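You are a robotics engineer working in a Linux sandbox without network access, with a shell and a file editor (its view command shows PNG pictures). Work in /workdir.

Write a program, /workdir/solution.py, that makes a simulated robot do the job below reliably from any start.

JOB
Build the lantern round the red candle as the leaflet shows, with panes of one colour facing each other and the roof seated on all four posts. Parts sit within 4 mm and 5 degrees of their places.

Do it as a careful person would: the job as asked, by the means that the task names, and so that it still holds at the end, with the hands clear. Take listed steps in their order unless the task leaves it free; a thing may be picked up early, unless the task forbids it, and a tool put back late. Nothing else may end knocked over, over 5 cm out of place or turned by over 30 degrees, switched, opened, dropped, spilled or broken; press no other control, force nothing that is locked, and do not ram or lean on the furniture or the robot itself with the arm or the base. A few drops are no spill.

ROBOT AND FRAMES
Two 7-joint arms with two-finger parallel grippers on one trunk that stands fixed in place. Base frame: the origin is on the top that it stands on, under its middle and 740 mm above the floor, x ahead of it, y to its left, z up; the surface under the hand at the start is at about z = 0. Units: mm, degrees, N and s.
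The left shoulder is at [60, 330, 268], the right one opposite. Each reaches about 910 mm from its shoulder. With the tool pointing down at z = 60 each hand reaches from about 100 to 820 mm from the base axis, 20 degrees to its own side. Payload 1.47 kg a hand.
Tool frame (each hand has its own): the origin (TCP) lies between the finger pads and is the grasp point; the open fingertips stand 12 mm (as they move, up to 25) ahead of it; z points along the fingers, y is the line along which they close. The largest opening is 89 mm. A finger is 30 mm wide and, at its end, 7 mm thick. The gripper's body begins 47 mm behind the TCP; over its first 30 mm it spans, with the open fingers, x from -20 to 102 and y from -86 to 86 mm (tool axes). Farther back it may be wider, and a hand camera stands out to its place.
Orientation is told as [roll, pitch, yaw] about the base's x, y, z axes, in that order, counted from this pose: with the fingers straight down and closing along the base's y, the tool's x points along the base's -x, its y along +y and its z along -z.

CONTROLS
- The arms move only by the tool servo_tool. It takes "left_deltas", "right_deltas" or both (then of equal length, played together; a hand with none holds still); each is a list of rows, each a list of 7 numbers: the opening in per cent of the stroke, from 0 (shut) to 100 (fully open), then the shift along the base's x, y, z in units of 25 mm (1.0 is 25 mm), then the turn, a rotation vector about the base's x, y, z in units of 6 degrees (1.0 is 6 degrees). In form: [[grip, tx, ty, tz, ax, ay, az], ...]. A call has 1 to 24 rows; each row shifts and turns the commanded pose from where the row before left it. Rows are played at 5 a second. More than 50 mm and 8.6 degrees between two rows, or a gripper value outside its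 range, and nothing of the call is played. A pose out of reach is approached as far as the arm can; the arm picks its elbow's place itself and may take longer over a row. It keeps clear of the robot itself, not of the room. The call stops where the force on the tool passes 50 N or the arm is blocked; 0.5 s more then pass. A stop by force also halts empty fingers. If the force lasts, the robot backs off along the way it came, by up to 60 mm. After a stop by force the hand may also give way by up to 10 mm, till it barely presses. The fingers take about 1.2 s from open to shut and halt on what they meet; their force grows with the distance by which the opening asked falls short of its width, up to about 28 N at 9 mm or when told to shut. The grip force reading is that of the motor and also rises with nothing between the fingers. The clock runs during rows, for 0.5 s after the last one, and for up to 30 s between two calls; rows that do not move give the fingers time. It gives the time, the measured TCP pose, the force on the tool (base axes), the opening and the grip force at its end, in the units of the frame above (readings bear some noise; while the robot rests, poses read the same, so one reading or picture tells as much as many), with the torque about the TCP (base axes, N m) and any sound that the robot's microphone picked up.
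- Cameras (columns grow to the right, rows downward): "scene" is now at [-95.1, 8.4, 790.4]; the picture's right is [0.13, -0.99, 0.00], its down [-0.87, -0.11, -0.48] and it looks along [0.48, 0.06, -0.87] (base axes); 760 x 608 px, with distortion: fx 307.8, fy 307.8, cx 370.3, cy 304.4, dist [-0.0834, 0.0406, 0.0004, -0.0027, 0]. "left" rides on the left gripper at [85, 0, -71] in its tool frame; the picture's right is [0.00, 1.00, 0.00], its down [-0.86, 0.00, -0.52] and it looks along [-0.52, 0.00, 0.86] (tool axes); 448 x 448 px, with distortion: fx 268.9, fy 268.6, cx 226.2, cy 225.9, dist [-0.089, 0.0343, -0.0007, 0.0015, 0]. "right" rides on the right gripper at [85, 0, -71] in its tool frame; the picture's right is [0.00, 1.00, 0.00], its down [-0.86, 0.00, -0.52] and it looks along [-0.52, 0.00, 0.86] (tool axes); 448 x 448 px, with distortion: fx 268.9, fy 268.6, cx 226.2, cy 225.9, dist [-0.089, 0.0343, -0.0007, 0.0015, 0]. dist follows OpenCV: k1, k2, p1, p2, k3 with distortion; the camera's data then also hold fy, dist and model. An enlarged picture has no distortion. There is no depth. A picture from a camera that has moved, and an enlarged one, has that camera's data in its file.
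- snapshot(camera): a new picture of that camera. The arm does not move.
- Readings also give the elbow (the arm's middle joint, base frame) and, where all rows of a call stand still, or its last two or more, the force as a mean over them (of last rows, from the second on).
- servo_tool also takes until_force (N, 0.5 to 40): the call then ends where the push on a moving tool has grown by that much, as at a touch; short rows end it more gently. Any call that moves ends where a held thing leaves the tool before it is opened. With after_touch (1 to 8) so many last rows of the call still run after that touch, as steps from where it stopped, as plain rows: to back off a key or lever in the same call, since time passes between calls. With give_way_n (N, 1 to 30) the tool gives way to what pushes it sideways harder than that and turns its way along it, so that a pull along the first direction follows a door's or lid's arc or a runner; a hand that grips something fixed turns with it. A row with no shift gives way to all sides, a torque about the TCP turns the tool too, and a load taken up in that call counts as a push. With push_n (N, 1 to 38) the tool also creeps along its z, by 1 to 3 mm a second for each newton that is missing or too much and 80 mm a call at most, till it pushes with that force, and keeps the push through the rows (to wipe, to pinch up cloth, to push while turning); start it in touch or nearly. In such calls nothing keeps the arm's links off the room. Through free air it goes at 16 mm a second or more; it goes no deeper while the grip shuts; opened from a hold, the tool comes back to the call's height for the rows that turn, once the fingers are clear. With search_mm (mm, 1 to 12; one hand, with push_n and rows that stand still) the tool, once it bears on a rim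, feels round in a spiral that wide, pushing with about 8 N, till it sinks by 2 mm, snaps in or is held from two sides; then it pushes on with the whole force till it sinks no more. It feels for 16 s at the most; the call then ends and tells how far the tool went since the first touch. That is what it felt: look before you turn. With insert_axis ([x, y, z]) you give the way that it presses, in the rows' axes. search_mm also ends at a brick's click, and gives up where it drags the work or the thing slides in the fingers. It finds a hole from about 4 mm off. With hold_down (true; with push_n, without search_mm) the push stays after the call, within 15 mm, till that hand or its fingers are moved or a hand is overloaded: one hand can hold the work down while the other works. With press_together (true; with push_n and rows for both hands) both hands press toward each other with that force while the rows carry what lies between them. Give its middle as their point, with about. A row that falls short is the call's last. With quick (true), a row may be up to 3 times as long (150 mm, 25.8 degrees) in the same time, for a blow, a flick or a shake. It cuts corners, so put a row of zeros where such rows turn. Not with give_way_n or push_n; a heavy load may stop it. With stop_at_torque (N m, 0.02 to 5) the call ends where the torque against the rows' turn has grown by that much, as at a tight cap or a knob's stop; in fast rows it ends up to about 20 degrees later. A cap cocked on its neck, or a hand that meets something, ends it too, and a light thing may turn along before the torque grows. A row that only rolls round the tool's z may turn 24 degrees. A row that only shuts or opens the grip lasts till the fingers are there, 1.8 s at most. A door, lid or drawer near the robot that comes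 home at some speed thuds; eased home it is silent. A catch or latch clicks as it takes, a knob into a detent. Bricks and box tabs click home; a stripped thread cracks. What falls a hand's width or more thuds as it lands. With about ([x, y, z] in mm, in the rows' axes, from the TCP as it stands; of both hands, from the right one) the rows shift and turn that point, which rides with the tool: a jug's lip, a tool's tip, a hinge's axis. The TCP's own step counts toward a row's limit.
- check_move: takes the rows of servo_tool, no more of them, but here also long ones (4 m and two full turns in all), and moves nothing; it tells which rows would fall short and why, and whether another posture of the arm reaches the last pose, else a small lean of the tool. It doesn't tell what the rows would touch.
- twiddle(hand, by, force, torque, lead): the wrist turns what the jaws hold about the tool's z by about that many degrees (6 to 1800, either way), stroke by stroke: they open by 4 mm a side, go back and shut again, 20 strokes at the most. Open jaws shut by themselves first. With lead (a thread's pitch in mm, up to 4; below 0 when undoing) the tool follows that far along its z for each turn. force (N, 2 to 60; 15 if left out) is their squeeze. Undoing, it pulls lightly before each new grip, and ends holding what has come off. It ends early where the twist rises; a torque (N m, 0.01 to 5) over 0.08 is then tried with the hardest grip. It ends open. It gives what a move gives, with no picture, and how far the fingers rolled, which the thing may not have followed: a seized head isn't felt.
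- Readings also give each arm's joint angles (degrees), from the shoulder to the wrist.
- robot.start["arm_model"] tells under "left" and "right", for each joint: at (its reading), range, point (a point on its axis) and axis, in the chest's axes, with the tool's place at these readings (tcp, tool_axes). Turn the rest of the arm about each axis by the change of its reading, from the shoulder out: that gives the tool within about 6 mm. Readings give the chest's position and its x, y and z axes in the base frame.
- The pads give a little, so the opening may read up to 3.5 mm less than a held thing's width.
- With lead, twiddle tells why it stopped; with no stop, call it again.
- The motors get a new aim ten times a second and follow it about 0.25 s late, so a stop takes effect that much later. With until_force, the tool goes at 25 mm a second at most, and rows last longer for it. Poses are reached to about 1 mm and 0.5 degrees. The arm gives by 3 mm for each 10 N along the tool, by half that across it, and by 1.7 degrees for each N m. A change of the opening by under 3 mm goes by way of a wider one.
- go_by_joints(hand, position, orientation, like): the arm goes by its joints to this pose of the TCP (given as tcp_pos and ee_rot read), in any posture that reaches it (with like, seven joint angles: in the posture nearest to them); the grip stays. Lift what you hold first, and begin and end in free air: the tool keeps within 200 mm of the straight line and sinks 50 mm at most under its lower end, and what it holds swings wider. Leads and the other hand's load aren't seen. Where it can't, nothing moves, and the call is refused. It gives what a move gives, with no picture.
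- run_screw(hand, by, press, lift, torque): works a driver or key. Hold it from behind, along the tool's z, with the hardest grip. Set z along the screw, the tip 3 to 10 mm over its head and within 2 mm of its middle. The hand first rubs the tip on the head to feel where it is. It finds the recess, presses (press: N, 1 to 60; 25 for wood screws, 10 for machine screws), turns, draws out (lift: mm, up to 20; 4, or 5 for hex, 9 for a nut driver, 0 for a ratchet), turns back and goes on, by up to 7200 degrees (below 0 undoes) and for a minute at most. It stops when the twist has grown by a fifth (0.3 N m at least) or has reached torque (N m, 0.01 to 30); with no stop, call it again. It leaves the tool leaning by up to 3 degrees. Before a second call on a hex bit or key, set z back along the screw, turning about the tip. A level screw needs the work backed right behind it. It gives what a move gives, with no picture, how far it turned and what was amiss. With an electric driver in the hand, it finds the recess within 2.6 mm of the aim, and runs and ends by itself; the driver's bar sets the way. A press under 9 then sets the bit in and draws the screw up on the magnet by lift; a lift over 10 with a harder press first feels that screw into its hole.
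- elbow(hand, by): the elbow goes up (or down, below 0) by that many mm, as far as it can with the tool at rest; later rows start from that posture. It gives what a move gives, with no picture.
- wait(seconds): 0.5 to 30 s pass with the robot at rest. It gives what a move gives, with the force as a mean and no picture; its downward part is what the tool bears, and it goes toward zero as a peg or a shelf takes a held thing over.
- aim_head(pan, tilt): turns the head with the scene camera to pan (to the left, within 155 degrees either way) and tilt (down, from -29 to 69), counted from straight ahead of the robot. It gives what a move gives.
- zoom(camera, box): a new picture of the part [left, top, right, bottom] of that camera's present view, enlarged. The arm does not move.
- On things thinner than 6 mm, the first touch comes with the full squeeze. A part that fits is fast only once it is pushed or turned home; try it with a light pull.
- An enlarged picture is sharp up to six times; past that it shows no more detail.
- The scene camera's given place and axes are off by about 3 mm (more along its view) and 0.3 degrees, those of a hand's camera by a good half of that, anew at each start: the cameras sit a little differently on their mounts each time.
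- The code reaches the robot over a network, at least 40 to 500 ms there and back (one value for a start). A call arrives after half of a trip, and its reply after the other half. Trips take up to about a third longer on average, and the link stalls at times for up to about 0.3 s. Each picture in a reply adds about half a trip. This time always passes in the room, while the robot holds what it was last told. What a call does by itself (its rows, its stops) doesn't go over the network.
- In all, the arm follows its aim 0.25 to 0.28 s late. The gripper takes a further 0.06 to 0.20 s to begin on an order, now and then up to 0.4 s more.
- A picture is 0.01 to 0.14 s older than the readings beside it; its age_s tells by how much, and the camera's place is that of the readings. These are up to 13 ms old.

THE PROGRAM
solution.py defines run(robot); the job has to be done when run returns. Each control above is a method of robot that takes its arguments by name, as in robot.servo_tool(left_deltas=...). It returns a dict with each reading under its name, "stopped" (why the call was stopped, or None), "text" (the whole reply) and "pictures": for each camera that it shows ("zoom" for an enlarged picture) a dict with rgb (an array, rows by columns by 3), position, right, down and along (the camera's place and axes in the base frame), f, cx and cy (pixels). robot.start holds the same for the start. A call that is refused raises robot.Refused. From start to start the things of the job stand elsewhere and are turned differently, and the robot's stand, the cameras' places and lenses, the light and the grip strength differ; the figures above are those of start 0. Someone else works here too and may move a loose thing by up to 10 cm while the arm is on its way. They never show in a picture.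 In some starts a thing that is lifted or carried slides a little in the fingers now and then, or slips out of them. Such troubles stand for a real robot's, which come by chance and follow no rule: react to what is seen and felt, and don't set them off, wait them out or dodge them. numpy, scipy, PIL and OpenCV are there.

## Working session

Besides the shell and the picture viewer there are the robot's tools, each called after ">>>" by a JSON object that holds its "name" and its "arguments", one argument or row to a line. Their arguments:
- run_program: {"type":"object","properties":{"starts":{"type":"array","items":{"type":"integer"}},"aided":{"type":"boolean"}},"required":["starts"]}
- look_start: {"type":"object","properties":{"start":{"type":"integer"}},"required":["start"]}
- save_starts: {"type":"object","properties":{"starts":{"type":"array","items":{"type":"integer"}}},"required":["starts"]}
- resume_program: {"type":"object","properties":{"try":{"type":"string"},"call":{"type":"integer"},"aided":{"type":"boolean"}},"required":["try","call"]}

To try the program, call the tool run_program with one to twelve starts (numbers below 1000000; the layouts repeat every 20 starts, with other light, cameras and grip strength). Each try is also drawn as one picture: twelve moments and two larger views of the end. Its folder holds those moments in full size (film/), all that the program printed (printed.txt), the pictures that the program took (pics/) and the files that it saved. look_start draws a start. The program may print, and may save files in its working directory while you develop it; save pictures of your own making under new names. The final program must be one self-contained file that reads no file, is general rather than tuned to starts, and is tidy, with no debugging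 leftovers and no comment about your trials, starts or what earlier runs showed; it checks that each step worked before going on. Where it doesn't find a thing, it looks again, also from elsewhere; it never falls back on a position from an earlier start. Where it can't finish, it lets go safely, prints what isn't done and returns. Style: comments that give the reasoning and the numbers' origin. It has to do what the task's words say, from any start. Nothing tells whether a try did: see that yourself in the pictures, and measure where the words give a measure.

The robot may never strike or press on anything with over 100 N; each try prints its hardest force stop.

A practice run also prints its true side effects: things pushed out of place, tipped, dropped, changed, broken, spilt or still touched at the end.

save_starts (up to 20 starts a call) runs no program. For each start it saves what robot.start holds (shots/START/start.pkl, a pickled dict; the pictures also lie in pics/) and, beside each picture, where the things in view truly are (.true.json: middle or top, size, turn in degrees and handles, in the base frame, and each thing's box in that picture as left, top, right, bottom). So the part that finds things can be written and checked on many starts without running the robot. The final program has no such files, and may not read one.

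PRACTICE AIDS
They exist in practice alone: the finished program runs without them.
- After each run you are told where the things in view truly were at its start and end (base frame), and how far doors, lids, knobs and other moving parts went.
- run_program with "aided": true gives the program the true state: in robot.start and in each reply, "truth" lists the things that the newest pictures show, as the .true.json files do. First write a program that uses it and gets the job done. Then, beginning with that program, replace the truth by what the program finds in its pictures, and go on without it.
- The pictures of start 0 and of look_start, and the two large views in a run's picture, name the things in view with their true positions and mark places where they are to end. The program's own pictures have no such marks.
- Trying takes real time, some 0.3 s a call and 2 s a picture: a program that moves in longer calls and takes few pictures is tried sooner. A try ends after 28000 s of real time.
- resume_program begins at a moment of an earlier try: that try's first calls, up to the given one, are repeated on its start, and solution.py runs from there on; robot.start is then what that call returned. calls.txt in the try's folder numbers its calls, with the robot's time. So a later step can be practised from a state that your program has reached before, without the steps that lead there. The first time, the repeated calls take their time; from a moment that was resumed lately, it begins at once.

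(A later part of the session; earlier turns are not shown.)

View /workdir/runs/036_start59/film.png

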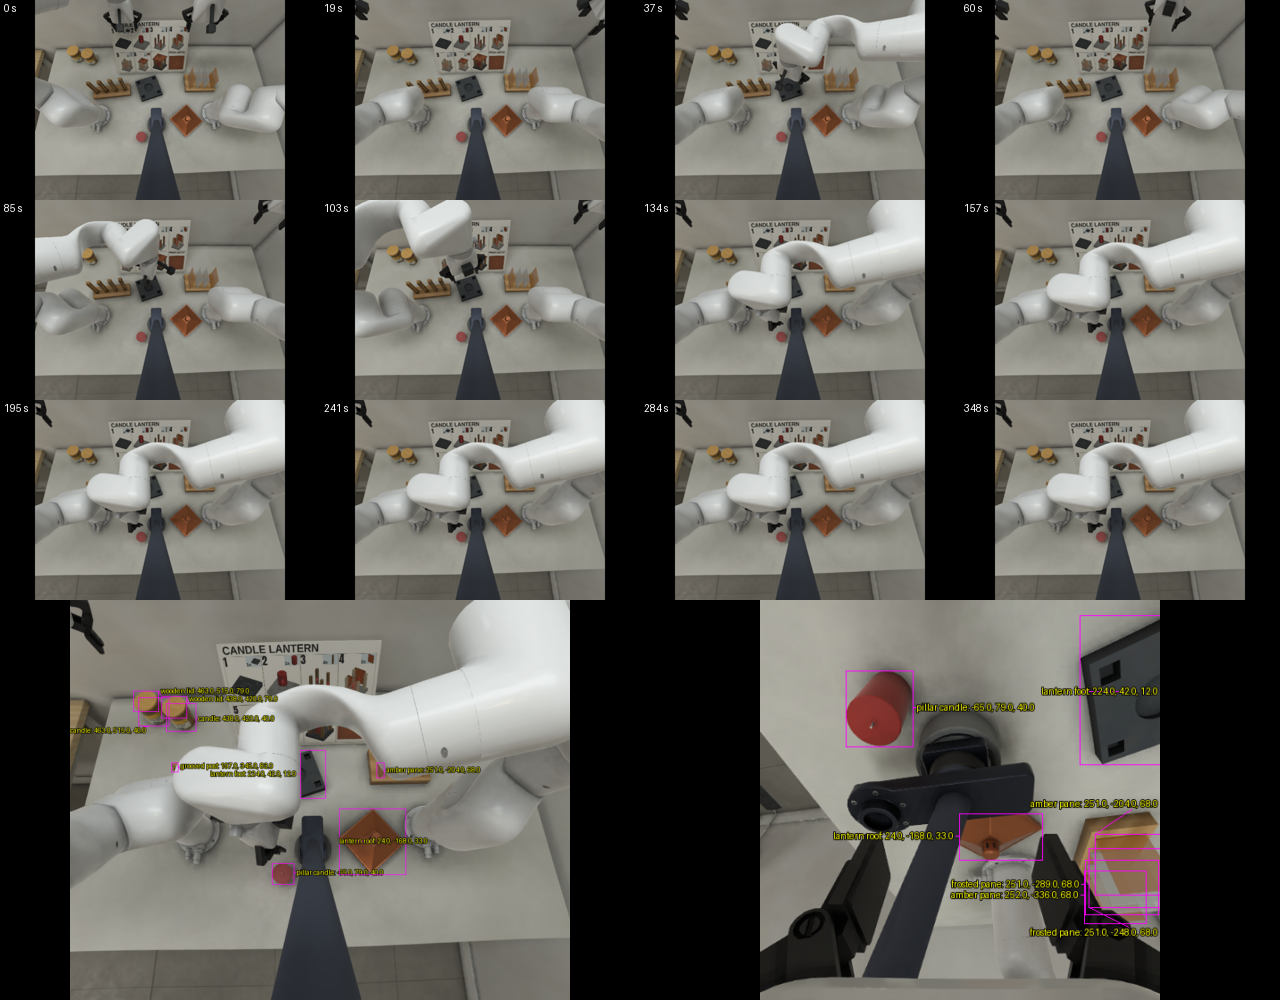

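```bash
cd /workdir; cat src/40_arm.py
```

```text
# ----------------------------------------------------------------------------------------------
# The arms. A hand's pose is the TCP with the axes that ee_rot tells: for a hand that points down,
# z is up, the fingers close along y and the camera stands out toward -x.
# ----------------------------------------------------------------------------------------------

class Trouble(Exception):
    """A step went wrong; a new look may mend it."""


class Slipped(Exception):
    """The part has left the fingers. Unlike a Trouble, this may never be passed over."""

    def __init__(self, shape, place):
        super().__init__(f"the {NAMES[shape]} has slipped out of the fingers")
        self.shape, self.place = shape, place


STROKE = 89.0
SHOULDER_HEIGHT = 268.0
WRIST = 247.0                            # from the TCP back to the last bend, by the arm's model
FREE, LOADED, SLOW = 40.0, 24.0, 6.0     # mm a row: empty hand, with a part, close to things

# Where the hand is to be, and its yaw counted on through full turns, which the wrist cares about.
Stop = namedtuple("Stop", "pose yaw")


def tip_length(opening):
    """How far the fingertips stand ahead of the TCP: they come forward as they shut."""
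    return 25 - 13 * (opening / STROKE) ** 2


def finger_boxes(opening):
    """The two fingers first, then their thicker roots and the links that carry them."""
    gap, tip = opening / 2, tip_length(opening)
    return [Box.between([-x, side * (gap + near), low], [x, side * (gap + far), high])
            for x, near, far, low, high in ((15.5, 0, 8.5, -tip, 38 - tip),
                                            (16.5, 3, 15, 14 - tip, 42 - tip),
                                            (20, 5, 32, 34 - tip, 50), (20, 5, 44, 47, 80))
            for side in (-1, 1)]


# The gripper's housing and the wrist, the camera on its stalk, the trunk's pedestal and bar, and
# the room that the arms keep free for the head's mast.
HAND_BODY = [Box.between([-40, -56, 50], [40, 56, 170]), Box.between([-52, -52, 170], [52, 52, 330])]
HAND_CAMERA = Box.between([-103, -18, 47], [-40, 18, 130])
TRUNK = [Box.between([-45, -45, 0], [45, 45, 100]), Box.between([-120, -24, 88], [78, 24, 120])]
MAST = Box.between([-35, -35, 100], [35, 35, 500])


def hand_boxes(opening):
    return [*finger_boxes(opening), *HAND_BODY, HAND_CAMERA]


def hull(hand, opening):
    return apply(hand, np.vstack([box.corners() for box in hand_boxes(opening)]))


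def rows_between(start, goal, opening, stride, degrees=8.0, ease=False):
    """servo_tool rows along the straight line between two stops."""
    shift = at(goal.pose) - at(start.pose)
    spin = goal.yaw - start.yaw
    lean = [Rotation.from_matrix((pose(yaw=-s.yaw) @ s.pose)[:3, :3]) for s in (start, goal)]
    tilt = (lean[0].inv() * lean[1]).as_rotvec()
    angle = abs(spin) + np.degrees(norm(tilt))
    count = int(np.ceil(max(norm(shift) / stride, angle / degrees, 1e-3)))
    # Half rows at both ends spare a held part the jerk.
    shares = np.r_[0.5, np.ones(count), 0.5] if ease and count > 1 else np.ones(count)
    marks = np.r_[0, np.cumsum(shares)] / shares.sum()
    turns = [Rotation.from_euler("z", start.yaw + spin * m, degrees=True) * lean[0]
             * Rotation.from_rotvec(tilt * m) for m in marks]
    # Any turn at all scatters the hand's angles anew, so none is asked where none is needed.
    return [[100 * opening / STROKE, *(shift * share / 25),
             *((b * a.inv()).as_rotvec(degrees=True) / 6 * (angle > 0.02))]
            for share, a, b in zip(np.diff(marks), turns, turns[1:])]


class Arm:
    def __init__(self, robot, side):
        self.robot, self.side = robot, side
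        self.sign = 1 if side == "left" else -1
        self.shoulder = np.array([60.0, 330.0 * self.sign, 0.0])      # seen from above
        self.partner = None
        self.opening = STROKE
        self.yaw = 0.0
        self.read(robot.start)
        self.yaw += 360 * round((self.easy_yaw(self.pose) + self.sign * self.joints[6] - self.yaw)
                                / 360)
        self.aim = at(self.pose)           # where the commanded pose is believed to be
        self.shape = self.hold = None      # what the fingers hold, and its pose in the hand
        self.held_width = 0.0              # the opening that reads on it
        self.free_width = STROKE           # and one that lets it go
        picture = robot.start["pictures"][side]
        self.lens, self.white = Lens(picture), View(picture).white
        self.camera = inv(self.pose) @ self.lens.stated
        self.mount = np.eye(4)
        self.calibrated = False

    def read(self, reply):
        self.pose = pose(reply[self.side + "_tcp_pos"])
        self.pose[:3, :3] = Rotation.from_euler("xyz", reply[self.side + "_ee_rot"],
                                                degrees=True).as_matrix()
        self.yaw += wrap(yaw_of(self.pose) - self.yaw)
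        self.width = reply[self.side + "_gripper_width"]
        self.joints = reply[self.side + "_joint angles"]
        self.elbow = np.array(reply[self.side + "_elbow"], float)
        self.force = np.array(reply.get(self.side + "_mean force",
                                        reply[self.side + "_contact_force"]), float)

    def hand(self):
        return [box.moved(self.pose) for box in finger_boxes(self.width + 0.6) + HAND_BODY]

    def limbs(self):
        """Boxes round the column, the shoulder's housing, the upper arm and the forearm."""
        base = pose(self.shoulder, -self.sign * self.joints[0])
        return [Box.between([-65, -65, 0], [65, 65, 200]).moved(base),
                Box.between([-65, -110, 200], [65, 110, 335]).moved(base),
                Box.along(self.shoulder + SHOULDER_HEIGHT * Z, self.elbow, 70),
                Box.along(self.elbow, apply(self.pose, WRIST * Z), 60)]

    def bearing(self, T):
        """The direction and the distance of a pose from the shoulder."""
        x, y, _ = at(T) - self.shoulder
        return np.degrees(np.arctan2(y, x)), np.hypot(x, y)

    def easy_yaw(self, T):
        """The yaw that leaves the last joint in the middle of its range at this place."""
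        return self.bearing(T @ pose(WRIST * Z))[0] + 180 * self.sign

    def stop(self, T, near=None):
        """A stop at the pose, wound up as nearly as can be to the yaw `near` (or the present)."""
        near = self.yaw if near is None else near
        return Stop(T, near + wrap(yaw_of(T) - near))

    def stretch(self, T):
        """From the shoulder to the end of the forearm, which is 76 mm short of the hand's axis.
        By the arm's model the elbow allows 135 to 645 mm."""
        wrist = T @ pose(WRIST * Z)
        return np.hypot(self.bearing(wrist)[1] - 76, wrist[2, 3] - SHOULDER_HEIGHT)

    def elbow_out(self, T):
        """How far to its side the elbow stands. With the hand close by, the upper arm (298 mm; the
        forearm is 351) leans back, and so outward if the hand is inward."""
        wrist, d = T @ pose(WRIST * Z), self.stretch(T)
        bearing, radius = self.bearing(wrist)
        rise = np.arctan2(wrist[2, 3] - SHOULDER_HEIGHT, radius - 76) \
            + np.arccos(np.clip((298 ** 2 + d ** 2 - 351 ** 2) / (2 * 298 * d), -1, 1))
        return self.sign * (self.shoulder[1] + 298 * np.cos(rise) * np.sin(np.radians(bearing)))

    def windings(self, T):
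        """The stops at a pose that the joints may allow; the elbow's swing helps the last one."""
        if tilt_of(T) > 57 or not 130 < self.stretch(T) < 650:
            return []
        easy = self.easy_yaw(T)
        stops = [self.stop(T, easy + full) for full in (-360, 0, 360)]
        return [stop for stop in stops if abs(stop.yaw - easy) < 195]

    def strain(self, stop, coming=None):
        """How awkward a stop is for the wrist and the elbow, coming from a yaw. The arms keep the
        hand's body some 210 mm from the other shoulder, and its camera some 170."""
        stretch = self.stretch(stop.pose)
        body, camera = (self.partner.bearing(stop.pose @ T)[1] for T in (pose(100 * Z), self.camera))
        return (3 * max(0, abs(stop.yaw - self.easy_yaw(stop.pose)) - 130) + 2 * tilt_of(stop.pose)
                + max(0, stretch - 450) + 3 * max(0, 185 - stretch)
                + 3 * max(0, self.elbow_out(stop.pose) - 440)
                + 6 * max(0, 225 - body, 185 - camera)
                + (0 if coming is None else 0.15 * abs(stop.yaw - coming)))

    def here(self):
        return Stop(shifted(self.pose, self.aim - at(self.pose)), self.yaw)

    def part(self):
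        return self.pose @ self.hold

    def lowest(self):
        """The height of the lowest point of the held part, or else of the fingers."""
        points = self.shape.corners(self.part()) if self.shape else self.hand()[0].corners()
        return points[:, 2].min()

    def tip(self):
        """The middle of the held part's lower end."""
        return apply(self.part(), -LENGTH[self.shape] * Z)

    # -- moving

    def lift_elbow(self):
        """Near its shoulder the arm leans back, to whichever side it was last turned: toward a
        wall, maybe. Lifting the elbow brings it back in line with the hand."""
        side = unit(np.cross(Z, apply(self.pose, WRIST * Z) - self.shoulder))
        if abs((self.elbow - self.shoulder) @ side) > 50:
            with suppress(self.robot.Refused):
                self.read(self.robot.elbow(hand=self.side, by=150))

    def play(self, rows, wary=False, **options):
        """Plays rows; warily, a few at a time with an eye on the elbow. Gives why they were
        stopped, or None."""
        count = 5 if wary else 24
        for first in range(0, len(rows), count):
            some = np.array(rows[first:first + count], float)
            reply = self.robot.servo_tool(**{self.side + "_deltas": some.tolist()}, **options)
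            self.yaw += 6 * some[:, 6].sum() * (not reply["stopped"])
            self.read(reply)
            # Each move ends about 0.5 mm off by chance and up to 2 mm off by the way it came; a
            # reading is trusted in part, so that the chance share isn't chased.
            self.aim += 25 * some[:, 1:4].sum(0)
            miss = at(self.pose) - self.aim
            self.aim += miss if reply["stopped"] or norm(miss) > 4 else 0.6 * miss
            if self.shape and (self.width < 0.5 * self.held_width
                               or "left the tool" in (reply["stopped"] or "")):
                shape, self.shape = self.shape, None
                raise Slipped(shape, at(self.pose))
            if reply["stopped"]:
                return reply["stopped"]
            if wary:
                self.lift_elbow()
        return None

    def move(self, *goals, stride=None, **options):
        """Through poses or stops, where nothing should be in the way."""
        rows, last = [], self.here()
        for goal in goals:
            goal = goal if isinstance(goal, Stop) else self.stop(goal, last.yaw)
            rows += rows_between(last, goal, self.opening,
                                 stride or (LOADED if self.shape else FREE), ease=bool(self.shape))
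            last = goal
        stopped = self.play(rows, **options)
        if stopped and "left the tool" in stopped:     # late word of a slip that is known already
            return self.move(*goals, stride=stride, **options)
        if not stopped and norm(at(self.pose) - at(last.pose)) > 8:
            stopped = self.play(rows_between(self.here(), last, self.opening, LOADED, 4))
        if stopped or norm(at(self.pose) - at(last.pose)) > 8:
            raise Trouble(f"the {self.side} arm {'met something' if stopped else 'fell short'}")

    def shift_to(self, position, stride=None):
        self.move(shifted(self.pose, position - at(self.pose)), stride=stride)

    def draw_back(self, distance, stride=10):
        self.shift_to(self.aim + distance * self.pose[:3, 2], stride)

    def feel_to(self, position, force=3.0, stride=1.2):
        """A straight move that ends at a touch. True if it did. The arm gives 0.3 mm a newton and
        stops 0.25 s late, so rows of 1.2 mm add some 5 N to the force asked for."""
        goal = Stop(shifted(self.pose, position - at(self.pose)), self.yaw)
        return bool(self.play(rows_between(self.here(), goal, self.opening, stride),
                              until_force=force))

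    def grip(self, opening):
        if opening > 0:
            self.shape = None
        self.opening = opening
        self.play([[100 * opening / STROKE, 0, 0, 0, 0, 0, 0]] * 3)

    def weigh(self):
        self.read(self.robot.wait(seconds=1.5))
        return -self.force[2]

    def reaches(self, stops):
        """Whether the arm can go through the stops, clear of itself and within its joints."""
        for stride, degrees in ((250, 90), (2000, 170)):
            rows = [row for a, b in zip([self.here()] + stops, stops)
                    for row in rows_between(a, b, STROKE, stride, degrees)]
            if len(rows) <= 24:
                break
        try:
            reply = self.robot.check_move(**{self.side + "_deltas": np.array(rows).tolist()})
        except self.robot.Refused:
            return False
        return "fall short" not in reply["text"]

    def crossing(self, start, goal, height, bulge):
        """Stops from `start` up to the height, across, and down to `goal`. The way across swings
        round the shoulder; `bulge` draws it toward that radius."""
        (a0, r0), (a1, r1) = self.bearing(start.pose), self.bearing(goal.pose)
        z0, z1 = (max(height, s.pose[2, 3]) for s in (start, goal))
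        stops = [Stop(at_height(start.pose, z0), start.yaw)] if z0 > start.pose[2, 3] + 1 else []
        legs = max(int(abs(a1 - a0) // 35) + 1, 3 if bulge else 1)
        lean = [unstep(pose(yaw=-s.yaw) @ s.pose)[3:] for s in (start, goal)]
        for m in np.arange(1, legs) / legs:
            radius, yaw = bulge or r0 + (r1 - r0) * m, start.yaw + (goal.yaw - start.yaw) * m
            place = apply(pose(self.shoulder, a0 + (a1 - a0) * m), [radius, 0, z0 + (z1 - z0) * m])
            stops.append(Stop(pose(place, yaw) @ turn(lean[0] + (lean[1] - lean[0]) * m, 1), yaw))
        if z1 > goal.pose[2, 3] + 1:
            stops.append(Stop(at_height(goal.pose, z1), goal.yaw))
        return [self.eased(stop) for stop in stops] + [goal]

    def eased(self, stop):
        """The stop, with the hand leaning toward the shoulder if the arm is at full stretch."""
        lean = np.degrees(np.clip(self.stretch(stop.pose) - 615, 0, 45) / WRIST)
        axis = unit(np.cross(Z, self.shoulder - at(stop.pose)))
        return Stop(pose(at(stop.pose)) @ turn(axis, lean) @ shifted(stop.pose, -at(stop.pose)),
                    stop.yaw)

    def route(self, *legs):
        """The stops of a way through legs (stop, height to cross at) that the arm can go, or
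        None."""
        for bulge in (None, 215, 340, 150):
            stops = [self.here()]
            for goal, height in legs:
                far = apart(stops[-1].pose, goal.pose) > 120
                stops += self.crossing(stops[-1], goal, height, bulge if far else None)
            if self.reaches(stops[1:]):
                return stops[1:]
        return None

    # -- looking

    def look(self, points=None):
        """A picture from the hand's camera, enlarged to the points."""
        self.lens.frame = self.pose @ self.camera @ self.mount
        if points is None:
            picture = self.robot.snapshot(camera=self.side)["pictures"][self.side]
        else:
            box = self.lens.box_round(points)
            picture = self.robot.zoom(camera=self.side, box=box)["pictures"]["zoom"]
        return View(picture, self.mount, [MAST, *self.robot_boxes()], self.white)

    def robot_boxes(self):
        return TRUNK + [box for arm in (self, self.partner) for box in arm.hand() + arm.limbs()]
```

```bash
cd /workdir; sed -n 55,125p runs/036_start59/log.txt | cut -c1-250; sed -n 88,112p runs/036_start59/calls.txt | cut -c1-200
```

```text
[ 85   112] ELBOW left
[ 87   116] ELBOW left
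[ 89   119] ELBOW left
[ 90   119]   chk right : row 4, 5, 6, 7, 8 (row 4: the arm would meet the other arm; short by 144.0 mm and 16.0 degrees; another posture of the arm reaches the last p
[ 91   119]   chk right : row 4, 5, 6, 7, 8, 9 (row 4: the arm would meet the robot's body; short by 31.0 mm and 3.0 degrees; another posture of the arm reaches the la
[ 92   119]   chk right : row 8 (row 8: the arm would meet the robot's body; short by 30.0 mm and 3.0 degrees; another posture of the arm reaches the last pose)
[ 93   119]   chk right : row 4, 5, 6, 7, 8, 9 (row 4: the arm would meet the robot's body; short by 24.0 mm and 2.0 degrees; another posture of the arm reaches the la
[ 94   119]   chk right : row 4, 5, 6 (row 4: the arm would meet the other arm; short by 144.0 mm and 16.0 degrees; another posture of the arm reaches the last pose)
[ 95   119]   chk right : row 4, 5, 6, 7 (row 4: the arm would meet the robot's body; short by 31.0 mm and 3.0 degrees; another posture of the arm reaches the last pos
[ 97   119]   chk right : row 4, 5, 6, 7, 8, 9 (row 4: the arm would meet the other arm; short by 144.0 mm and 16.0 degrees; another posture of the arm reaches the las
[ 98   119]   chk right : row 4, 5, 6, 7, 8, 9 (row 4: the arm would meet the robot's body; short by 31.0 mm and 3.0 degrees; another posture of the arm reaches the la
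[ 99   119]   chk right : row 8, 9, 10, 11 (row 8: the arm would meet the robot's body; short by 56.0 mm and 7.0 degrees; another posture of the arm reaches the last p
[100   119]   chk right : row 4, 5, 6, 7, 8, 9 (row 4: the arm would meet the robot's body; short by 24.0 mm and 2.0 degrees; another posture of the arm reaches the la
[101   119]   chk right : row 4, 5, 6 (row 4: the arm would meet the other arm; short by 144.0 mm and 16.0 degrees; another posture of the arm reaches the last pose)
[102   119]   chk right : row 4, 5, 6, 7 (row 4: the arm would meet the robot's body; short by 31.0 mm and 3.0 degrees; another posture of the arm reaches the last pos
[104   119]   chk right : row 4, 5, 6, 7, 8 (row 4: the arm would meet the other arm; short by 144.0 mm and 16.0 degrees; another posture of the arm reaches the last p
[105   119]   chk right : row 4, 5, 6, 7, 8, 9 (row 4: the arm would meet the robot's body; short by 31.0 mm and 3.0 degrees; another posture of the arm reaches the la
[106   119]   plan right cost 100 [(array([-65., 103., 144.]), -89, 'tilt 15'), (array([-64.,  81.,  62.]), -89, 'tilt 15'), (array([228.,  40.,  78.]), -192, 'tilt 15')]
[107   119]   chk right : row 4, 5 (row 4: the arm would meet the other arm; short by 144.0 mm and 16.0 degrees; another posture of the arm reaches the last pose)
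[108   119]   chk right : row 4, 5, 6 (row 4: the arm would meet the robot's body; short by 31.0 mm and 3.0 degrees; another posture of the arm reaches the last pose)
[111   135]   SHORT [ 14.1  67.1 224.3] [-64.71 102.88 210.  ] "ed as far as the arm can: row 1 (row 1: the arm would meet the other arm; short by 18.0 mm and 2.0 degrees)\nright joints allow a turn about the tool's z of: [160.0, -130.0]\nchest posit
Trouble: the right arm fell short.
[111   135] >> back_off
[113   137]   SHORT [ 14.4  67.1 224.5] [ 15.79  78.74 272.9 ] "ed as far as the arm can: row 1 (row 1: the arm would meet the other arm; short by 17.0 mm and 0.0 degrees)\nright joints allow a turn about the tool's z of: [160.0, -130.0]\nchest posit
Trouble: the right arm fell short.
[113   137] @state
[113   137] >> fetch_loose
[114   137]   chk right : row 1, 2, 3, 4, 5, 6 (row 1: the arm would meet the other arm; short by 100.0 mm and 19.0 degrees; another posture of the arm reaches the las
[115   137]   chk right : row 1, 2, 3, 4, 5, 6, 7, 8 (row 1: the arm would meet the other arm; short by 100.0 mm and 19.0 degrees; another posture of the arm reaches t
[116   137]   chk right : row 1, 2, 3, 4, 5, 6, 7, 8 (row 1: the arm would meet the other arm; short by 100.0 mm and 19.0 degrees; another posture of the arm reaches t
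[117   137]   chk right : row 1, 2, 3, 4, 5, 6, 7, 8, 9, 10 (row 1: the arm would meet the other arm; short by 100.0 mm and 19.0 degrees; another posture of the arm re
[118   137]   chk right : row 1, 2, 3 (row 1: the arm would meet the other arm; short by 100.0 mm and 19.0 degrees; another posture of the arm reaches the last pose)
[119   137]   chk right : row 1, 2, 3 (row 1: the arm would meet the other arm; short by 100.0 mm and 19.0 degrees; another posture of the arm reaches the last pose)
[120   137]   chk right : row 1, 2, 3 (row 1: the arm would meet the other arm; short by 100.0 mm and 19.0 degrees; another posture of the arm reaches the last pose)
[121   137]   chk right : row 1, 2, 3 (row 1: the arm would meet the other arm; short by 100.0 mm and 19.0 degrees; another posture of the arm reaches the last pose)
[122   137]   chk right : row 1, 2, 5, 6, 7 (row 1: the arm would meet the other arm; short by 117.0 mm and 43.0 degrees; another posture of the arm reaches the last p
[123   137]   chk right : row 1, 2, 5, 6, 7, 8 (row 1: the arm would meet the other arm; short by 117.0 mm and 43.0 degrees; another posture of the arm reaches the las
[124   137]   chk right : row 1, 2, 5, 6, 7, 8 (row 1: the arm would meet the other arm; short by 117.0 mm and 43.0 degrees; another posture of the arm reaches the las
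[125   137]   chk right : row 1, 2, 5, 6, 7, 8, 9, 10 (row 1: the arm would meet the other arm; short by 117.0 mm and 43.0 degrees; another posture of the arm reaches 
[126   137]   chk right : row 1, 2 (row 1: the arm would meet the other arm; short by 117.0 mm and 43.0 degrees; another posture of the arm reaches the last pose)
[127   137]   chk right : row 1, 2 (row 1: the arm would meet the other arm; short by 117.0 mm and 43.0 degrees; another posture of the arm reaches the last pose)
[128   137]   chk right : row 1, 2 (row 1: the arm would meet the other arm; short by 117.0 mm and 43.0 degrees; another posture of the arm reaches the last pose)
[129   137]   chk right : row 1, 2 (row 1: the arm would meet the other arm; short by 117.0 mm and 43.0 degrees; another posture of the arm reaches the last pose)
[129   137] >> park
[130   137]   chk right : row 1, 2 (row 1: the arm would meet the other arm; short by 106.0 mm and 0.0 degrees; another posture of the arm reaches the last pose)
[131   137]   chk right : row 1 (row 1: the arm would meet the other arm; short by 106.0 mm and 0.0 degrees; another posture of the arm reaches the last pose)
[132   137]   chk right : row 1, 2 (row 1: the arm would meet the other arm; short by 106.0 mm and 0.0 degrees; another posture of the arm reaches the last pose)
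[133   137]   chk right : row 1 (row 1: the arm would meet the other arm; short by 106.0 mm and 0.0 degrees; another posture of the arm reaches the last pose)
[134   137]   chk right : row 1, 2 (row 1: the arm would meet the other arm; short by 106.0 mm and 0.0 degrees; another posture of the arm reaches the last pose)
[135   137]   chk right : row 1 (row 1: the arm would meet the other arm; short by 106.0 mm and 0.0 degrees; another posture of the arm reaches the last pose)
[136   137]   chk right : row 1, 2 (row 1: the arm would meet the other arm; short by 106.0 mm and 0.0 degrees; another posture of the arm reaches the last pose)
[137   137]   chk right : row 1 (row 1: the arm would meet the other arm; short by 106.0 mm and 0.0 degrees; another posture of the arm reaches the last pose)
[138   137]   chk right : row 1, 2 (row 1: the arm would meet the other arm; short by 106.0 mm and 0.0 degrees; another posture of the arm reaches the last pose)
[139   137]   chk right : row 1 (row 1: the arm would meet the other arm; short by 106.0 mm and 0.0 degrees; another posture of the arm reaches the last pose)
[140   137]   chk right : row 1, 2 (row 1: the arm would meet the other arm; short by 106.0 mm and 0.0 degrees; another posture of the arm reaches the last pose)
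[141   137]   chk right : row 1 (row 1: the arm would meet the other arm; short by 106.0 mm and 0.0 degrees; another posture of the arm reaches the last pose)
Trouble: the right arm finds no way aside.
[141   137] >> back_off
[143   151]   SHORT [ 14.4  67.1 224.5] [ 16.11  78.73 273.1 ] "ed as far as the arm can: row 1 (row 1: the arm would meet the other arm; short by 17.0 mm and 0.0 degrees)\nright joints allow a turn about the tool's z of: [160.0, -130.0]\nchest posit
Trouble: the right arm fell short.
[143   151] @state
[143   151] >> fetch_loose
[144   151]   chk right : row 1, 2, 3, 4, 5, 6 (row 1: the arm would meet the other arm; short by 100.0 mm and 19.0 degrees; another posture of the arm reaches the las
[145   151]   chk right : row 1, 2, 3, 4, 5, 6, 7, 8 (row 1: the arm would meet the other arm; short by 100.0 mm and 19.0 degrees; another posture of the arm reaches t
[146   151]   chk right : row 1, 2, 3, 4, 5, 6, 7, 8 (row 1: the arm would meet the other arm; short by 100.0 mm and 19.0 degrees; another posture of the arm reaches t
[147   151]   chk right : row 1, 2, 3, 4, 5, 6, 7, 8, 9, 10 (row 1: the arm would meet the other arm; short by 100.0 mm and 19.0 degrees; another posture of the arm re
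[148   151]   chk right : row 1, 2, 3 (row 1: the arm would meet the other arm; short by 100.0 mm and 19.0 degrees; another posture of the arm reaches the last pose)
[149   151]   chk right : row 1, 2, 3 (row 1: the arm would meet the other arm; short by 100.0 mm and 19.0 degrees; another posture of the arm reaches the last pose)
[150   151]   chk right : row 1, 2, 3 (row 1: the arm would meet the other arm; short by 100.0 mm and 19.0 degrees; another posture of the arm reaches the last pose)
[151   151]   chk right : row 1, 2, 3 (row 1: the arm would meet the other arm; short by 100.0 mm and 19.0 degrees; another posture of the arm reaches the last pose)
[152   151]   chk right : row 1, 2, 5, 6, 7 (row 1: the arm would meet the other arm; short by 117.0 mm and 43.0 degrees; another posture of the arm reaches the last p
88 117.8 s servo_tool
89 119.4 s elbow
90 119.8 s check_move
91 120.2 s check_move
92 120.6 s check_move
93 121.0 s check_move
94 121.6 s check_move
95 122.1 s check_move
96 122.5 s check_move
97 122.9 s check_move
98 123.3 s check_move
99 123.7 s check_move
100 124.1 s check_move
101 124.6 s check_move
102 125.0 s check_move
103 125.4 s check_move
104 125.8 s check_move
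105 126.3 s check_move
106 126.7 s check_move
107 127.1 s check_move
108 127.5 s check_move
109 127.9 s check_move
110 133.6 s servo_tool
111 134.8 s servo_tool
112 135.9 s servo_tool
```

```bash
cd /workdir; cat src/50_bench.py
```

```text
# ----------------------------------------------------------------------------------------------
# The bench: what stands where, and how to find out.
# ----------------------------------------------------------------------------------------------

CLEAR = 185.0            # fingertips and carried parts cross at this height, over the posts
FLAT = np.array([1, 1, 0, 0, 0, 1.0])      # the pose numbers that are free on a table

# Where the parts stand in their blocks.
SLOTS = {POST: [pose([x, 0, RACK_FLOOR + POST_LENGTH]) for x in POST_HOLES],
         PANE: [pose([x, 0, RACK_FLOOR + PANE_HEIGHT], 90) for x in PANE_SLOTS]}

# Where they belong on the foot, in the leaflet's order. The grooves of each post face its
# neighbours; pane i stands between the posts i and i + 1.
PLACES = {(CANDLE, 0): pose([0, 0, FOOT_TOP - RECESS_DEPTH + CANDLE_HEIGHT]),
          **{(POST, i): pose(yaw=90 * i) @ pose([-SOCKET, -SOCKET, POST_TOP]) for i in range(4)},
          **{(PANE, i): pose(yaw=90 * i) @ pose([0, -SOCKET, FOOT_TOP + PANE_HEIGHT])
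             for i in range(4)},
          (ROOF, 0): pose([0, 0, POST_TOP - ROOF_SOCKET_DEPTH + ROOF_HEIGHT])}

# A way that an arm might go: legs are (stop, height to cross at); the note tells what it is for.
Way = namedtuple("Way", "cost arm legs note")


class Moved(Trouble):
    """Someone may have moved a thing."""

    def __init__(self, shape):
        super().__init__(f"the {NAMES[shape]} isn't where it was")
        self.shape = shape


class Missing(Trouble):
    def __init__(self, shape):
        super().__init__(f"the {NAMES[shape]} isn't standing anywhere in sight")
        self.shape = shape


class OutOfReach(Trouble):
    def __init__(self, shape):
        super().__init__(f"no arm can take the {NAMES[shape]} from where it is")


def around(shape, T, margin):
    return np.vstack([box.corners() for box in shape.placed(T, margin)])


def standing(shape, T=np.eye(4)):
    return at_height(upright(T), LENGTH.get(shape, 0))


def stands(shape, T):
    return tilt_of(T) < 4 and abs(T[2, 3] - LENGTH[shape]) < 4


class Bench:
    def __init__(self, robot):
        self.robot = robot
        self.arms = left, right = Arm(robot, "left"), Arm(robot, "right")
        left.partner, right.partner = right, left
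        self.busy = {left, right}          # the arms that aren't parked
        self.overview = None               # the head's last whole picture
        self.where = {}                    # the foot, the blocks and loose parts, as last seen
        self.stale = set()                 # those of them that may have gone from there
        self.far = 280.0                   # the kit lies short of this x, the leaflet beyond it
        self.stock = {POST: [0, 1, 2, 3], PANE: [0, 1, 2, 3]}      # slots believed to be filled
        self.placed = {}                   # key of PLACES -> the part's pose on the foot

    @property
    def foot(self):
        return self.where[FOOT]

    def place(self, key):
        return self.foot @ PLACES[key]

    def in_rack(self, shape, slot):
        return self.where[RACKS[shape]] @ SLOTS[shape][slot]

    def built(self, arm=None, but=None):
        """Boxes for what is in the way of a look at the lantern: the parts on the foot and the
        one in the fingers. The dark foot shows through the panes, a post doesn't."""
        boxes = [box for key in self.placed if key != but and (but or key[0] is not PANE)
                 for box in key[0].placed(self.place(key), 0 if key[0] is PANE else 1)]
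        if arm and arm.shape:
            boxes += arm.shape.placed(arm.part(), 0.2 if arm.shape is PANE else 1.5)
        return boxes

    def things(self, but=None):
        """All that is known to be there, as (shape, pose), but for the part at a pose."""
        things = list(self.where.items())
        things += [(shape, self.in_rack(shape, slot)) for shape, slots in self.stock.items()
                   if RACKS[shape] in self.where for slot in slots]
        things += [(key[0], self.place(key)) for key in self.placed]
        return [(shape, T) for shape, T in things if but is None or not same_place(T, but)]

    # -- room for the hands

    def obstacles(self, but=None):
        """Points all over the things, and over those parts of the robot that stay put."""
        boxes = [box for shape, T in self.things(but) for box in shape.placed(T)]
        boxes += [Box.along(arm.shoulder, arm.shoulder + 330 * Z, 42) for arm in self.arms]
        return np.vstack([box.dots() for box in [*boxes, *TRUNK, MAST]])

    def trespass(self, points):
        """How far points may reach into the leaflet, which leans back from just behind the kit, or
        into a wall: one stands 200 mm or more behind the kit, one 600 mm or more to the right."""
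        x, y, z = points.T
        return max(0, (x - 0.7 * z).max() - self.far - 10, x.max() - self.far - 185, -580 - y.min())

    def crowding(self, hand, opening, obstacles):
        """How badly a hand stands to what is around it; infinite if it would touch."""
        corners = hull(hand, opening)
        near = obstacles[((obstacles > corners.min(0) - 20) & (obstacles < corners.max(0) + 20)).all(1)]
        room = min(box.moved(hand).distance(near).min(initial=20) for box in hand_boxes(opening))
        # Fingertips may be sent a little into the table: they stop at its touch.
        if room < 1 or corners[:16, 2].min() < -4 or corners[16:, 2].min() < 3:
            return np.inf
        return 20 * max(0, 18 - room) + 12 * self.trespass(corners)

    def stops_at(self, arm, hand, opening, obstacles):
        """(cost, stop) for each way in which the arm may stand with its hand at a pose."""
        stops = arm.windings(hand)
        crowding = self.crowding(hand, opening, obstacles) if stops else np.inf
        return [(crowding + arm.strain(stop), stop) for stop in stops if crowding < np.inf]

    def free_spots(self, shape):
        """The few best places to stand a part on bare table: roomy, and between the arms."""
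        grid = np.mgrid[150:self.far:30, -300:301:30].reshape(2, -1).T
        room = np.minimum(KDTree(self.obstacles()[:, :2]).query(grid)[0], self.far - grid[:, 0])
        room -= norm(shape.corners(np.eye(4))[:, :2]).max()
        costs = np.where(room > 8, 4 * np.maximum(0, 70 - room) + norm(grid - [300, 0]) / 2, np.inf)
        spots = []
        while len(spots) < 4 and costs.min() < np.inf:
            best = grid[costs.argmin()]
            spots.append((costs.min(), standing(shape, pose([*best, 0]))))
            costs[norm(grid - best) < 80] = np.inf
        return spots

    # -- the arms' turns

    def cruise(self, arm):
        """The height at which the TCP crosses the table."""
        hang = norm(arm.tip() - at(arm.pose)) if arm.shape else 25
        return hang + CLEAR + (50 if (ROOF, 0) in self.placed else 0)

    def park(self, arm):
        """Out at its own side, clear of the other arm and of the head's view."""
        home = pose([330, 450 * arm.sign, 390])
        easy = arm.easy_yaw(home)
        yaws = [np.clip(arm.yaw, easy - reach, easy + reach) for reach in (120, 60, 0)]
        stops = next(filter(None, (arm.route((Stop(home @ pose(yaw=yaw), yaw), 330))
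                                   for yaw in yaws)), None)
        if stops is None:
            raise Trouble(f"the {arm.side} arm finds no way aside")
        self.go(arm, stops)
        self.busy.discard(arm)

    def use(self, arm):
        if arm.partner in self.busy:
            self.park(arm.partner)

    def go(self, arm, stops):
        """Along a route. Far under the crossing height the hand feels its way, for not all that
        stands on the table is mapped."""
        self.busy.add(arm)
        low = len(stops) > 1 and stops[-1].pose[2, 3] < self.cruise(arm) - 15
        arm.move(*stops[:-1] if low else stops,
                 wary=not arm.shape and arm.bearing(stops[-1].pose)[1] < 370)
        if not arm.shape:
            arm.lift_elbow()
        if low:
            arm.move(stops[-1], stride=4, until_force=5)

    def choose(self, ways, together=False):
        """The cheapest of the ways that its arm can go, and the stops along it; else None twice.
        Where a stop fails, those like it are likely to fail too, and get dearer."""
        def marks(stop):
            return np.r_[at(stop.pose) / 50, stop.yaw / 40, stop.pose[:2, 2] / 0.2]

        costs = np.array([way.cost for way in ways] + [np.inf])
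        for _ in range(20):
            if costs.min() == np.inf:
                break
            way = ways[costs.argmin()]
            if not together:
                self.use(way.arm)
            stops = way.arm.route(*way.legs)
            if stops:
                return way, stops
            leg = -1 if len(way.legs) == 1 or way.arm.route(*way.legs[:-1]) else -2
            unlike = np.array([norm(marks(other.legs[leg][0]) - marks(way.legs[leg][0]))
                               if other.arm is way.arm else np.inf for other in ways])
            costs[:-1] += np.where(unlike < 0.1, np.inf, 200 * np.exp(-unlike ** 2))
        return None, None

    def watch(self, T, height, ahead, yaws=range(0, 360, 30), arms=None):
        """Takes a hand `ahead` mm past a place, so that its camera is nearly over it. Gives the
        arm. `yaws` are the hand's turns to choose from."""
        ways = []
        for arm, yaw in itertools.product(arms or self.arms, yaws):
            hand = pose(at(T) * [1, 1, 0], yaw) @ pose([ahead, 0, height])
            eye = at(hand @ arm.camera)
            # The trunk or an arm's own column may stand between the camera and the place.
            hidden = any(box.hides(eye, at(T)[None]).any()
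                         for box in [MAST, *TRUNK, arm.limbs()[0], arm.partner.limbs()[0]])
            cost = abs(arm.bearing(T)[1] - 380) / 4 + 25 * (arm not in self.busy) \
                + 100 * (not arm.calibrated) + 500 * hidden
            ways += [Way(cost + arm.strain(stop, arm.yaw), arm, [(stop, self.cruise(arm))], None)
                     for stop in arm.windings(hand)
                     if arm.elbow_out(hand) < 475 and not self.trespass(hull(hand, STROKE))]
        way, stops = self.choose(ways)
        if way is None:
            raise Trouble(f"no hand can get over {at(T).round()}")
        self.go(way.arm, stops)
        return way.arm

    # -- finding things

    def scene(self, points=None):
        """A picture from the head, enlarged to the points."""
        blockers = self.arms[0].robot_boxes()
        if points is None:
            picture = self.robot.snapshot(camera="scene")["pictures"]["scene"]
            self.overview = View(picture, blockers=blockers)
            return self.overview
        picture = self.robot.zoom(camera="scene", box=self.overview.box_round(points))
        return View(picture["pictures"]["zoom"], blockers=blockers, white=self.overview.white)

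    def lookouts(self, shape):
        """Ways to take a picture of the table: from the head, turned this way and that, then
        from the hands, place by place. A foot with parts on it shows best from right above."""
        if shape is FOOT and self.placed:
            with suppress(Trouble):
                yield self.watch(self.foot, 420, -60, arms=[a for a in self.arms if not a.shape]).look
        for arm in self.arms:
            self.use(arm)
        yield self.scene
        # The head sits behind its axis, so a pan shifts the viewpoint as well.
        for pan in (35.0, -35.0, 0.0):
            self.robot.aim_head(pan=pan, tilt=62.0)
            yield self.scene
        for arm in self.arms:
            for x, y in ((300, 480), (380, 260), (300, 60), (150, 170), (480, 450), (480, 60)):
                with suppress(Trouble):
                    yield self.watch(pose([x, y * arm.sign, 0]), 400, -20, arms=[arm]).look

    def recognise(self, shape, view, look):
        """Notes where the thing is, if it stands on the table in this view."""
        last = self.where.get(shape)
        for rough in spot(view, shape, standing(shape), least=0.25)[:3]:
            blockers = [box.moved(rough @ inv(last)) for box in self.built()] \
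                if shape is FOOT and self.placed else []
            found = fit(shape, rough, [look(around(shape, rough, 15))], (3, 3, 3, 0.3, 0.3, 3),
                        blockers)
            # One block passes for the other with a support of up to 0.6.
            if found.support > (0.68 if shape in RACKS.values() else 0.6) and found.count > 60:
                T = standing(shape, found.pose)
                self.where[shape] = T if last is None else nearest_alike(T, last, shape.period)
                self.stale.discard(shape)
                if shape not in LENGTH:
                    self.far = max(self.far, shape.corners(T)[:, 0].max())
                return True
        return False

    def locate(self, shape):
        """Where a thing stands on the table; it is looked for if that isn't known."""
        if shape in self.stale or shape not in self.where:
            if not any(self.recognise(shape, look(), look) for look in self.lookouts(shape)):
                raise Missing(shape)
        return self.where[shape]

    def refresh(self, arm, shape, spread=3.0, views=()):
        """A close look at a thing on the table from where the hand is, unless it is hidden."""
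        guess = self.where[shape]
        views = [arm.look(around(shape, guess, 3 * spread)), *views]
        # To a camera that isn't calibrated, the table is a little higher or lower, and aslant.
        afloat = np.array([0, 0, 2, 0.2, 0.2, 0]) * (not arm.calibrated)
        blockers = self.built(arm) if shape is FOOT else []
        found = max((fit(shape, guess, views, FLAT * s + afloat, blockers) for s in (1, spread)),
                    key=lambda found: found.support)
        if found.count > 40:
            if found.support < 0.42:
                raise Moved(shape)
            self.where[shape] = standing(shape, found.pose)
        return self.where[shape]

    def calibrate(self, arm):
        """Sights the foot from several sides and two heights, to learn how the camera sits. An arm
        that can't get round the foot goes without, and only fetches."""
        self.use(arm)
        easy = arm.easy_yaw(self.foot)
        sightings, misses = [], 0
        for yaw, offset in ((-85, (10, 40, 300)), (-85, (-20, -35, 210)), (0, (40, 35, 210)),
                            (0, (-40, -40, 300)), (85, (60, -30, 300)), (85, (0, 35, 210)),
                            (130, (40, 0, 260)), (45, (70, 0, 240)), (-45, (70, 0, 280)),
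                            (-130, (40, 0, 230))):
            yaw = easy + yaw * arm.sign
            goal = Stop(pose(at(self.foot), yaw) @ pose(offset), yaw)
            stops = arm.route((goal, self.cruise(arm))) if len(sightings) < 6 else None
            if stops is None:
                continue
            self.go(arm, stops)
            if not sightings:
                arm.white = arm.look().table_colour()
            view = arm.look(around(FOOT, self.foot, 18))
            first = fit(FOOT, self.foot, [view], (6, 6, 2, 0.3, 0.3, 3), self.built())
            found = fit(FOOT, first.pose, [view], (2, 2, 2, 1, 1, 1), self.built())
            if found.count > 180 and found.support > 0.7:
                self.where[FOOT] = standing(FOOT, found.pose)
                sightings.append((view, found))
            elif found.count > 180 and (misses := misses + 1) > 2:
                raise Moved(FOOT)
        if len(sightings) >= 3:
            mount, foot, misfit = calibrate(sightings, self.foot)
            if misfit > 8:
                raise Moved(FOOT)
            arm.mount, arm.calibrated, self.where[FOOT] = mount, True, foot

    # -- posts and panes

    def sight_post(self, arm, guess, spread, blockers=()):
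        """The pose of a post whose top faces the hand, grooves and all, or None."""
        view = arm.look(apply(guess, CORNERS * (12 + 2 * spread)))
        found = fit(POST, guess, [view], (spread, spread, 0.5, 0.5, 0.5, 2), blockers)
        return groove_turn(found.pose, [view], blockers) if found.support > 0.5 else None

    def measure_post(self, arm, corner):
        """Where the top of a post in the lantern is: it can lean in its socket."""
        key = POST, corner % 4
        view = arm.look(apply(self.place(key), CORNERS * 16))
        found = max((fit(POST, self.place(key), [view], (s, s, 0.3, 0.4 * s, 0.4 * s, 1.5),
                         self.built(arm, key)) for s in (1, 2.5)), key=lambda f: round(f.support * 6))
        if found.support < 0.45:
            raise Trouble("a post isn't standing in its socket")
        self.placed[key] = inv(self.foot) @ found.pose
        return found.pose

    def read_panes(self, arm):
        """The colour of each pane in the block, by slot. From over the block's middle no pane
        covers another."""
        poses = [self.in_rack(PANE, slot) for slot in range(4)]
        view = arm.look(np.vstack([around(PANE, T, 8) for T in poses]))
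        block = PANE_RACK.placed(self.where[PANE_RACK], -0.3)
        colours = {}
        for slot, T in enumerate(poses):
            # A pane leans by 2 degrees either way; halfway up, its face shows whichever it is.
            support = max(fit(PANE, T @ pose(-109 * Z) @ turn(X, lean) @ pose(109 * Z), [view],
                              (1, 0.5, 0.3, 0.3, 0.3, 0.5), block).support for lean in (-2, 2))
            _, tint, _ = view.tint_at(apply(T, np.linspace([-32, 0, -53], [32, 0, -53], 17)))
            _, _, light = view.tint_at(apply(T, np.linspace([-32, 0, -98], [32, 0, -98], 17)))
            # An empty slot is under 0.25 times as bright as the table, a filled one over 0.37.
            # Amber has a saturation over 0.28, frosted under 0.11.
            if support > 0.4 and light > 0.3:
                colours[slot] = "amber" if tint > 0.18 else "frosted"
        return colours

    # -- parts that have fallen

    def scout(self, shape, near, radius, colour, guesses=()):
        """Pictures the table round a place from as many of four sides as can be. Gives the best
        fit of a stray part there."""
        def fitting(T):
            x, _, z = shape.corners(T).T
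            # Behind the kit is the leaflet, with drawings of the parts.
            return (z.min() > -4 and (x - 0.7 * z).min() < self.far + 40
                    and colour in (None, colour and pane_colour(T, views, self.built())))

        place = pose([min(near[0], self.far + 10), max(near[1], -450), 0])
        region = np.c_[circle(radius) + near[:2], [0] * 48]
        for arm in self.arms:
            arm.opening = STROKE
        arm = self.watch(place, 380, -45)
        views = [arm.look(region)]
        easy = arm.easy_yaw(place)
        for yaw in sorted(easy + wrap(arm.yaw + np.array([90, 180, 270]) - easy)):
            with suppress(Trouble):
                views.append(self.watch(place, 380, -45, [yaw], [arm]).look(region))
        reach = radius / 3 if guesses else radius
        return pick_out(shape, views, self.things(), near, reach, fitting, guesses)

    def wick_sign(self, candle):
        """How plainly the pale wick shows against the top of a candle that lies: over 0.4 if it is
        there, under 0.15 if not."""
        with suppress(Trouble):
            facing = np.degrees(np.arctan2(-candle[1, 2], -candle[0, 2]))
            arm = self.watch(candle @ pose(100 * Z), 215, 70, facing + np.arange(-90, 91, 30))
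            view = arm.look(apply(candle, CORNERS * 30))
            face = apply(candle, np.mgrid[-12:12.1:0.5, -12:12.1:0.5, 0:1].reshape(3, -1).T)
            if view.shows(face).all():
                _, strength, _ = view.tint(view.sample(view.rgb, view.project(face)[None])[0])
                return 1 - np.percentile(strength, 0.5) / np.median(strength)
        return 0.25

    def find_stray(self, shape, near, colour=None):
        """Looks for a part that may lie in any pose: round `near`, and then all over the table.
        Gives the pose, or None."""
        grid = [np.array([x, y, 0]) for x in (130, 390) for y in (-420, -140, 140, 420)]
        for place in [near, *sorted(grid, key=lambda p: norm(p - near))]:
            with suppress(Trouble):
                found = self.scout(shape, place, 210, colour)
                # Clutter gets a support of up to 0.5; so may a part with its length misplaced.
                if found.support > 0.4:
                    found = self.scout(shape, middle_of(shape, found.pose), 160, colour, [found.pose])
                if found.support > 0.62:
                    break
        else:
            return None
        ends = [found.pose, flipped(shape, found.pose)]
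        if shape is CANDLE and 55 < tilt_of(found.pose) < 125:
            return max(ends, key=self.wick_sign)
        T = found.pose if shape is ROOF else min(ends, key=tilt_of)
        return standing(shape, T) if stands(shape, T) else T
```

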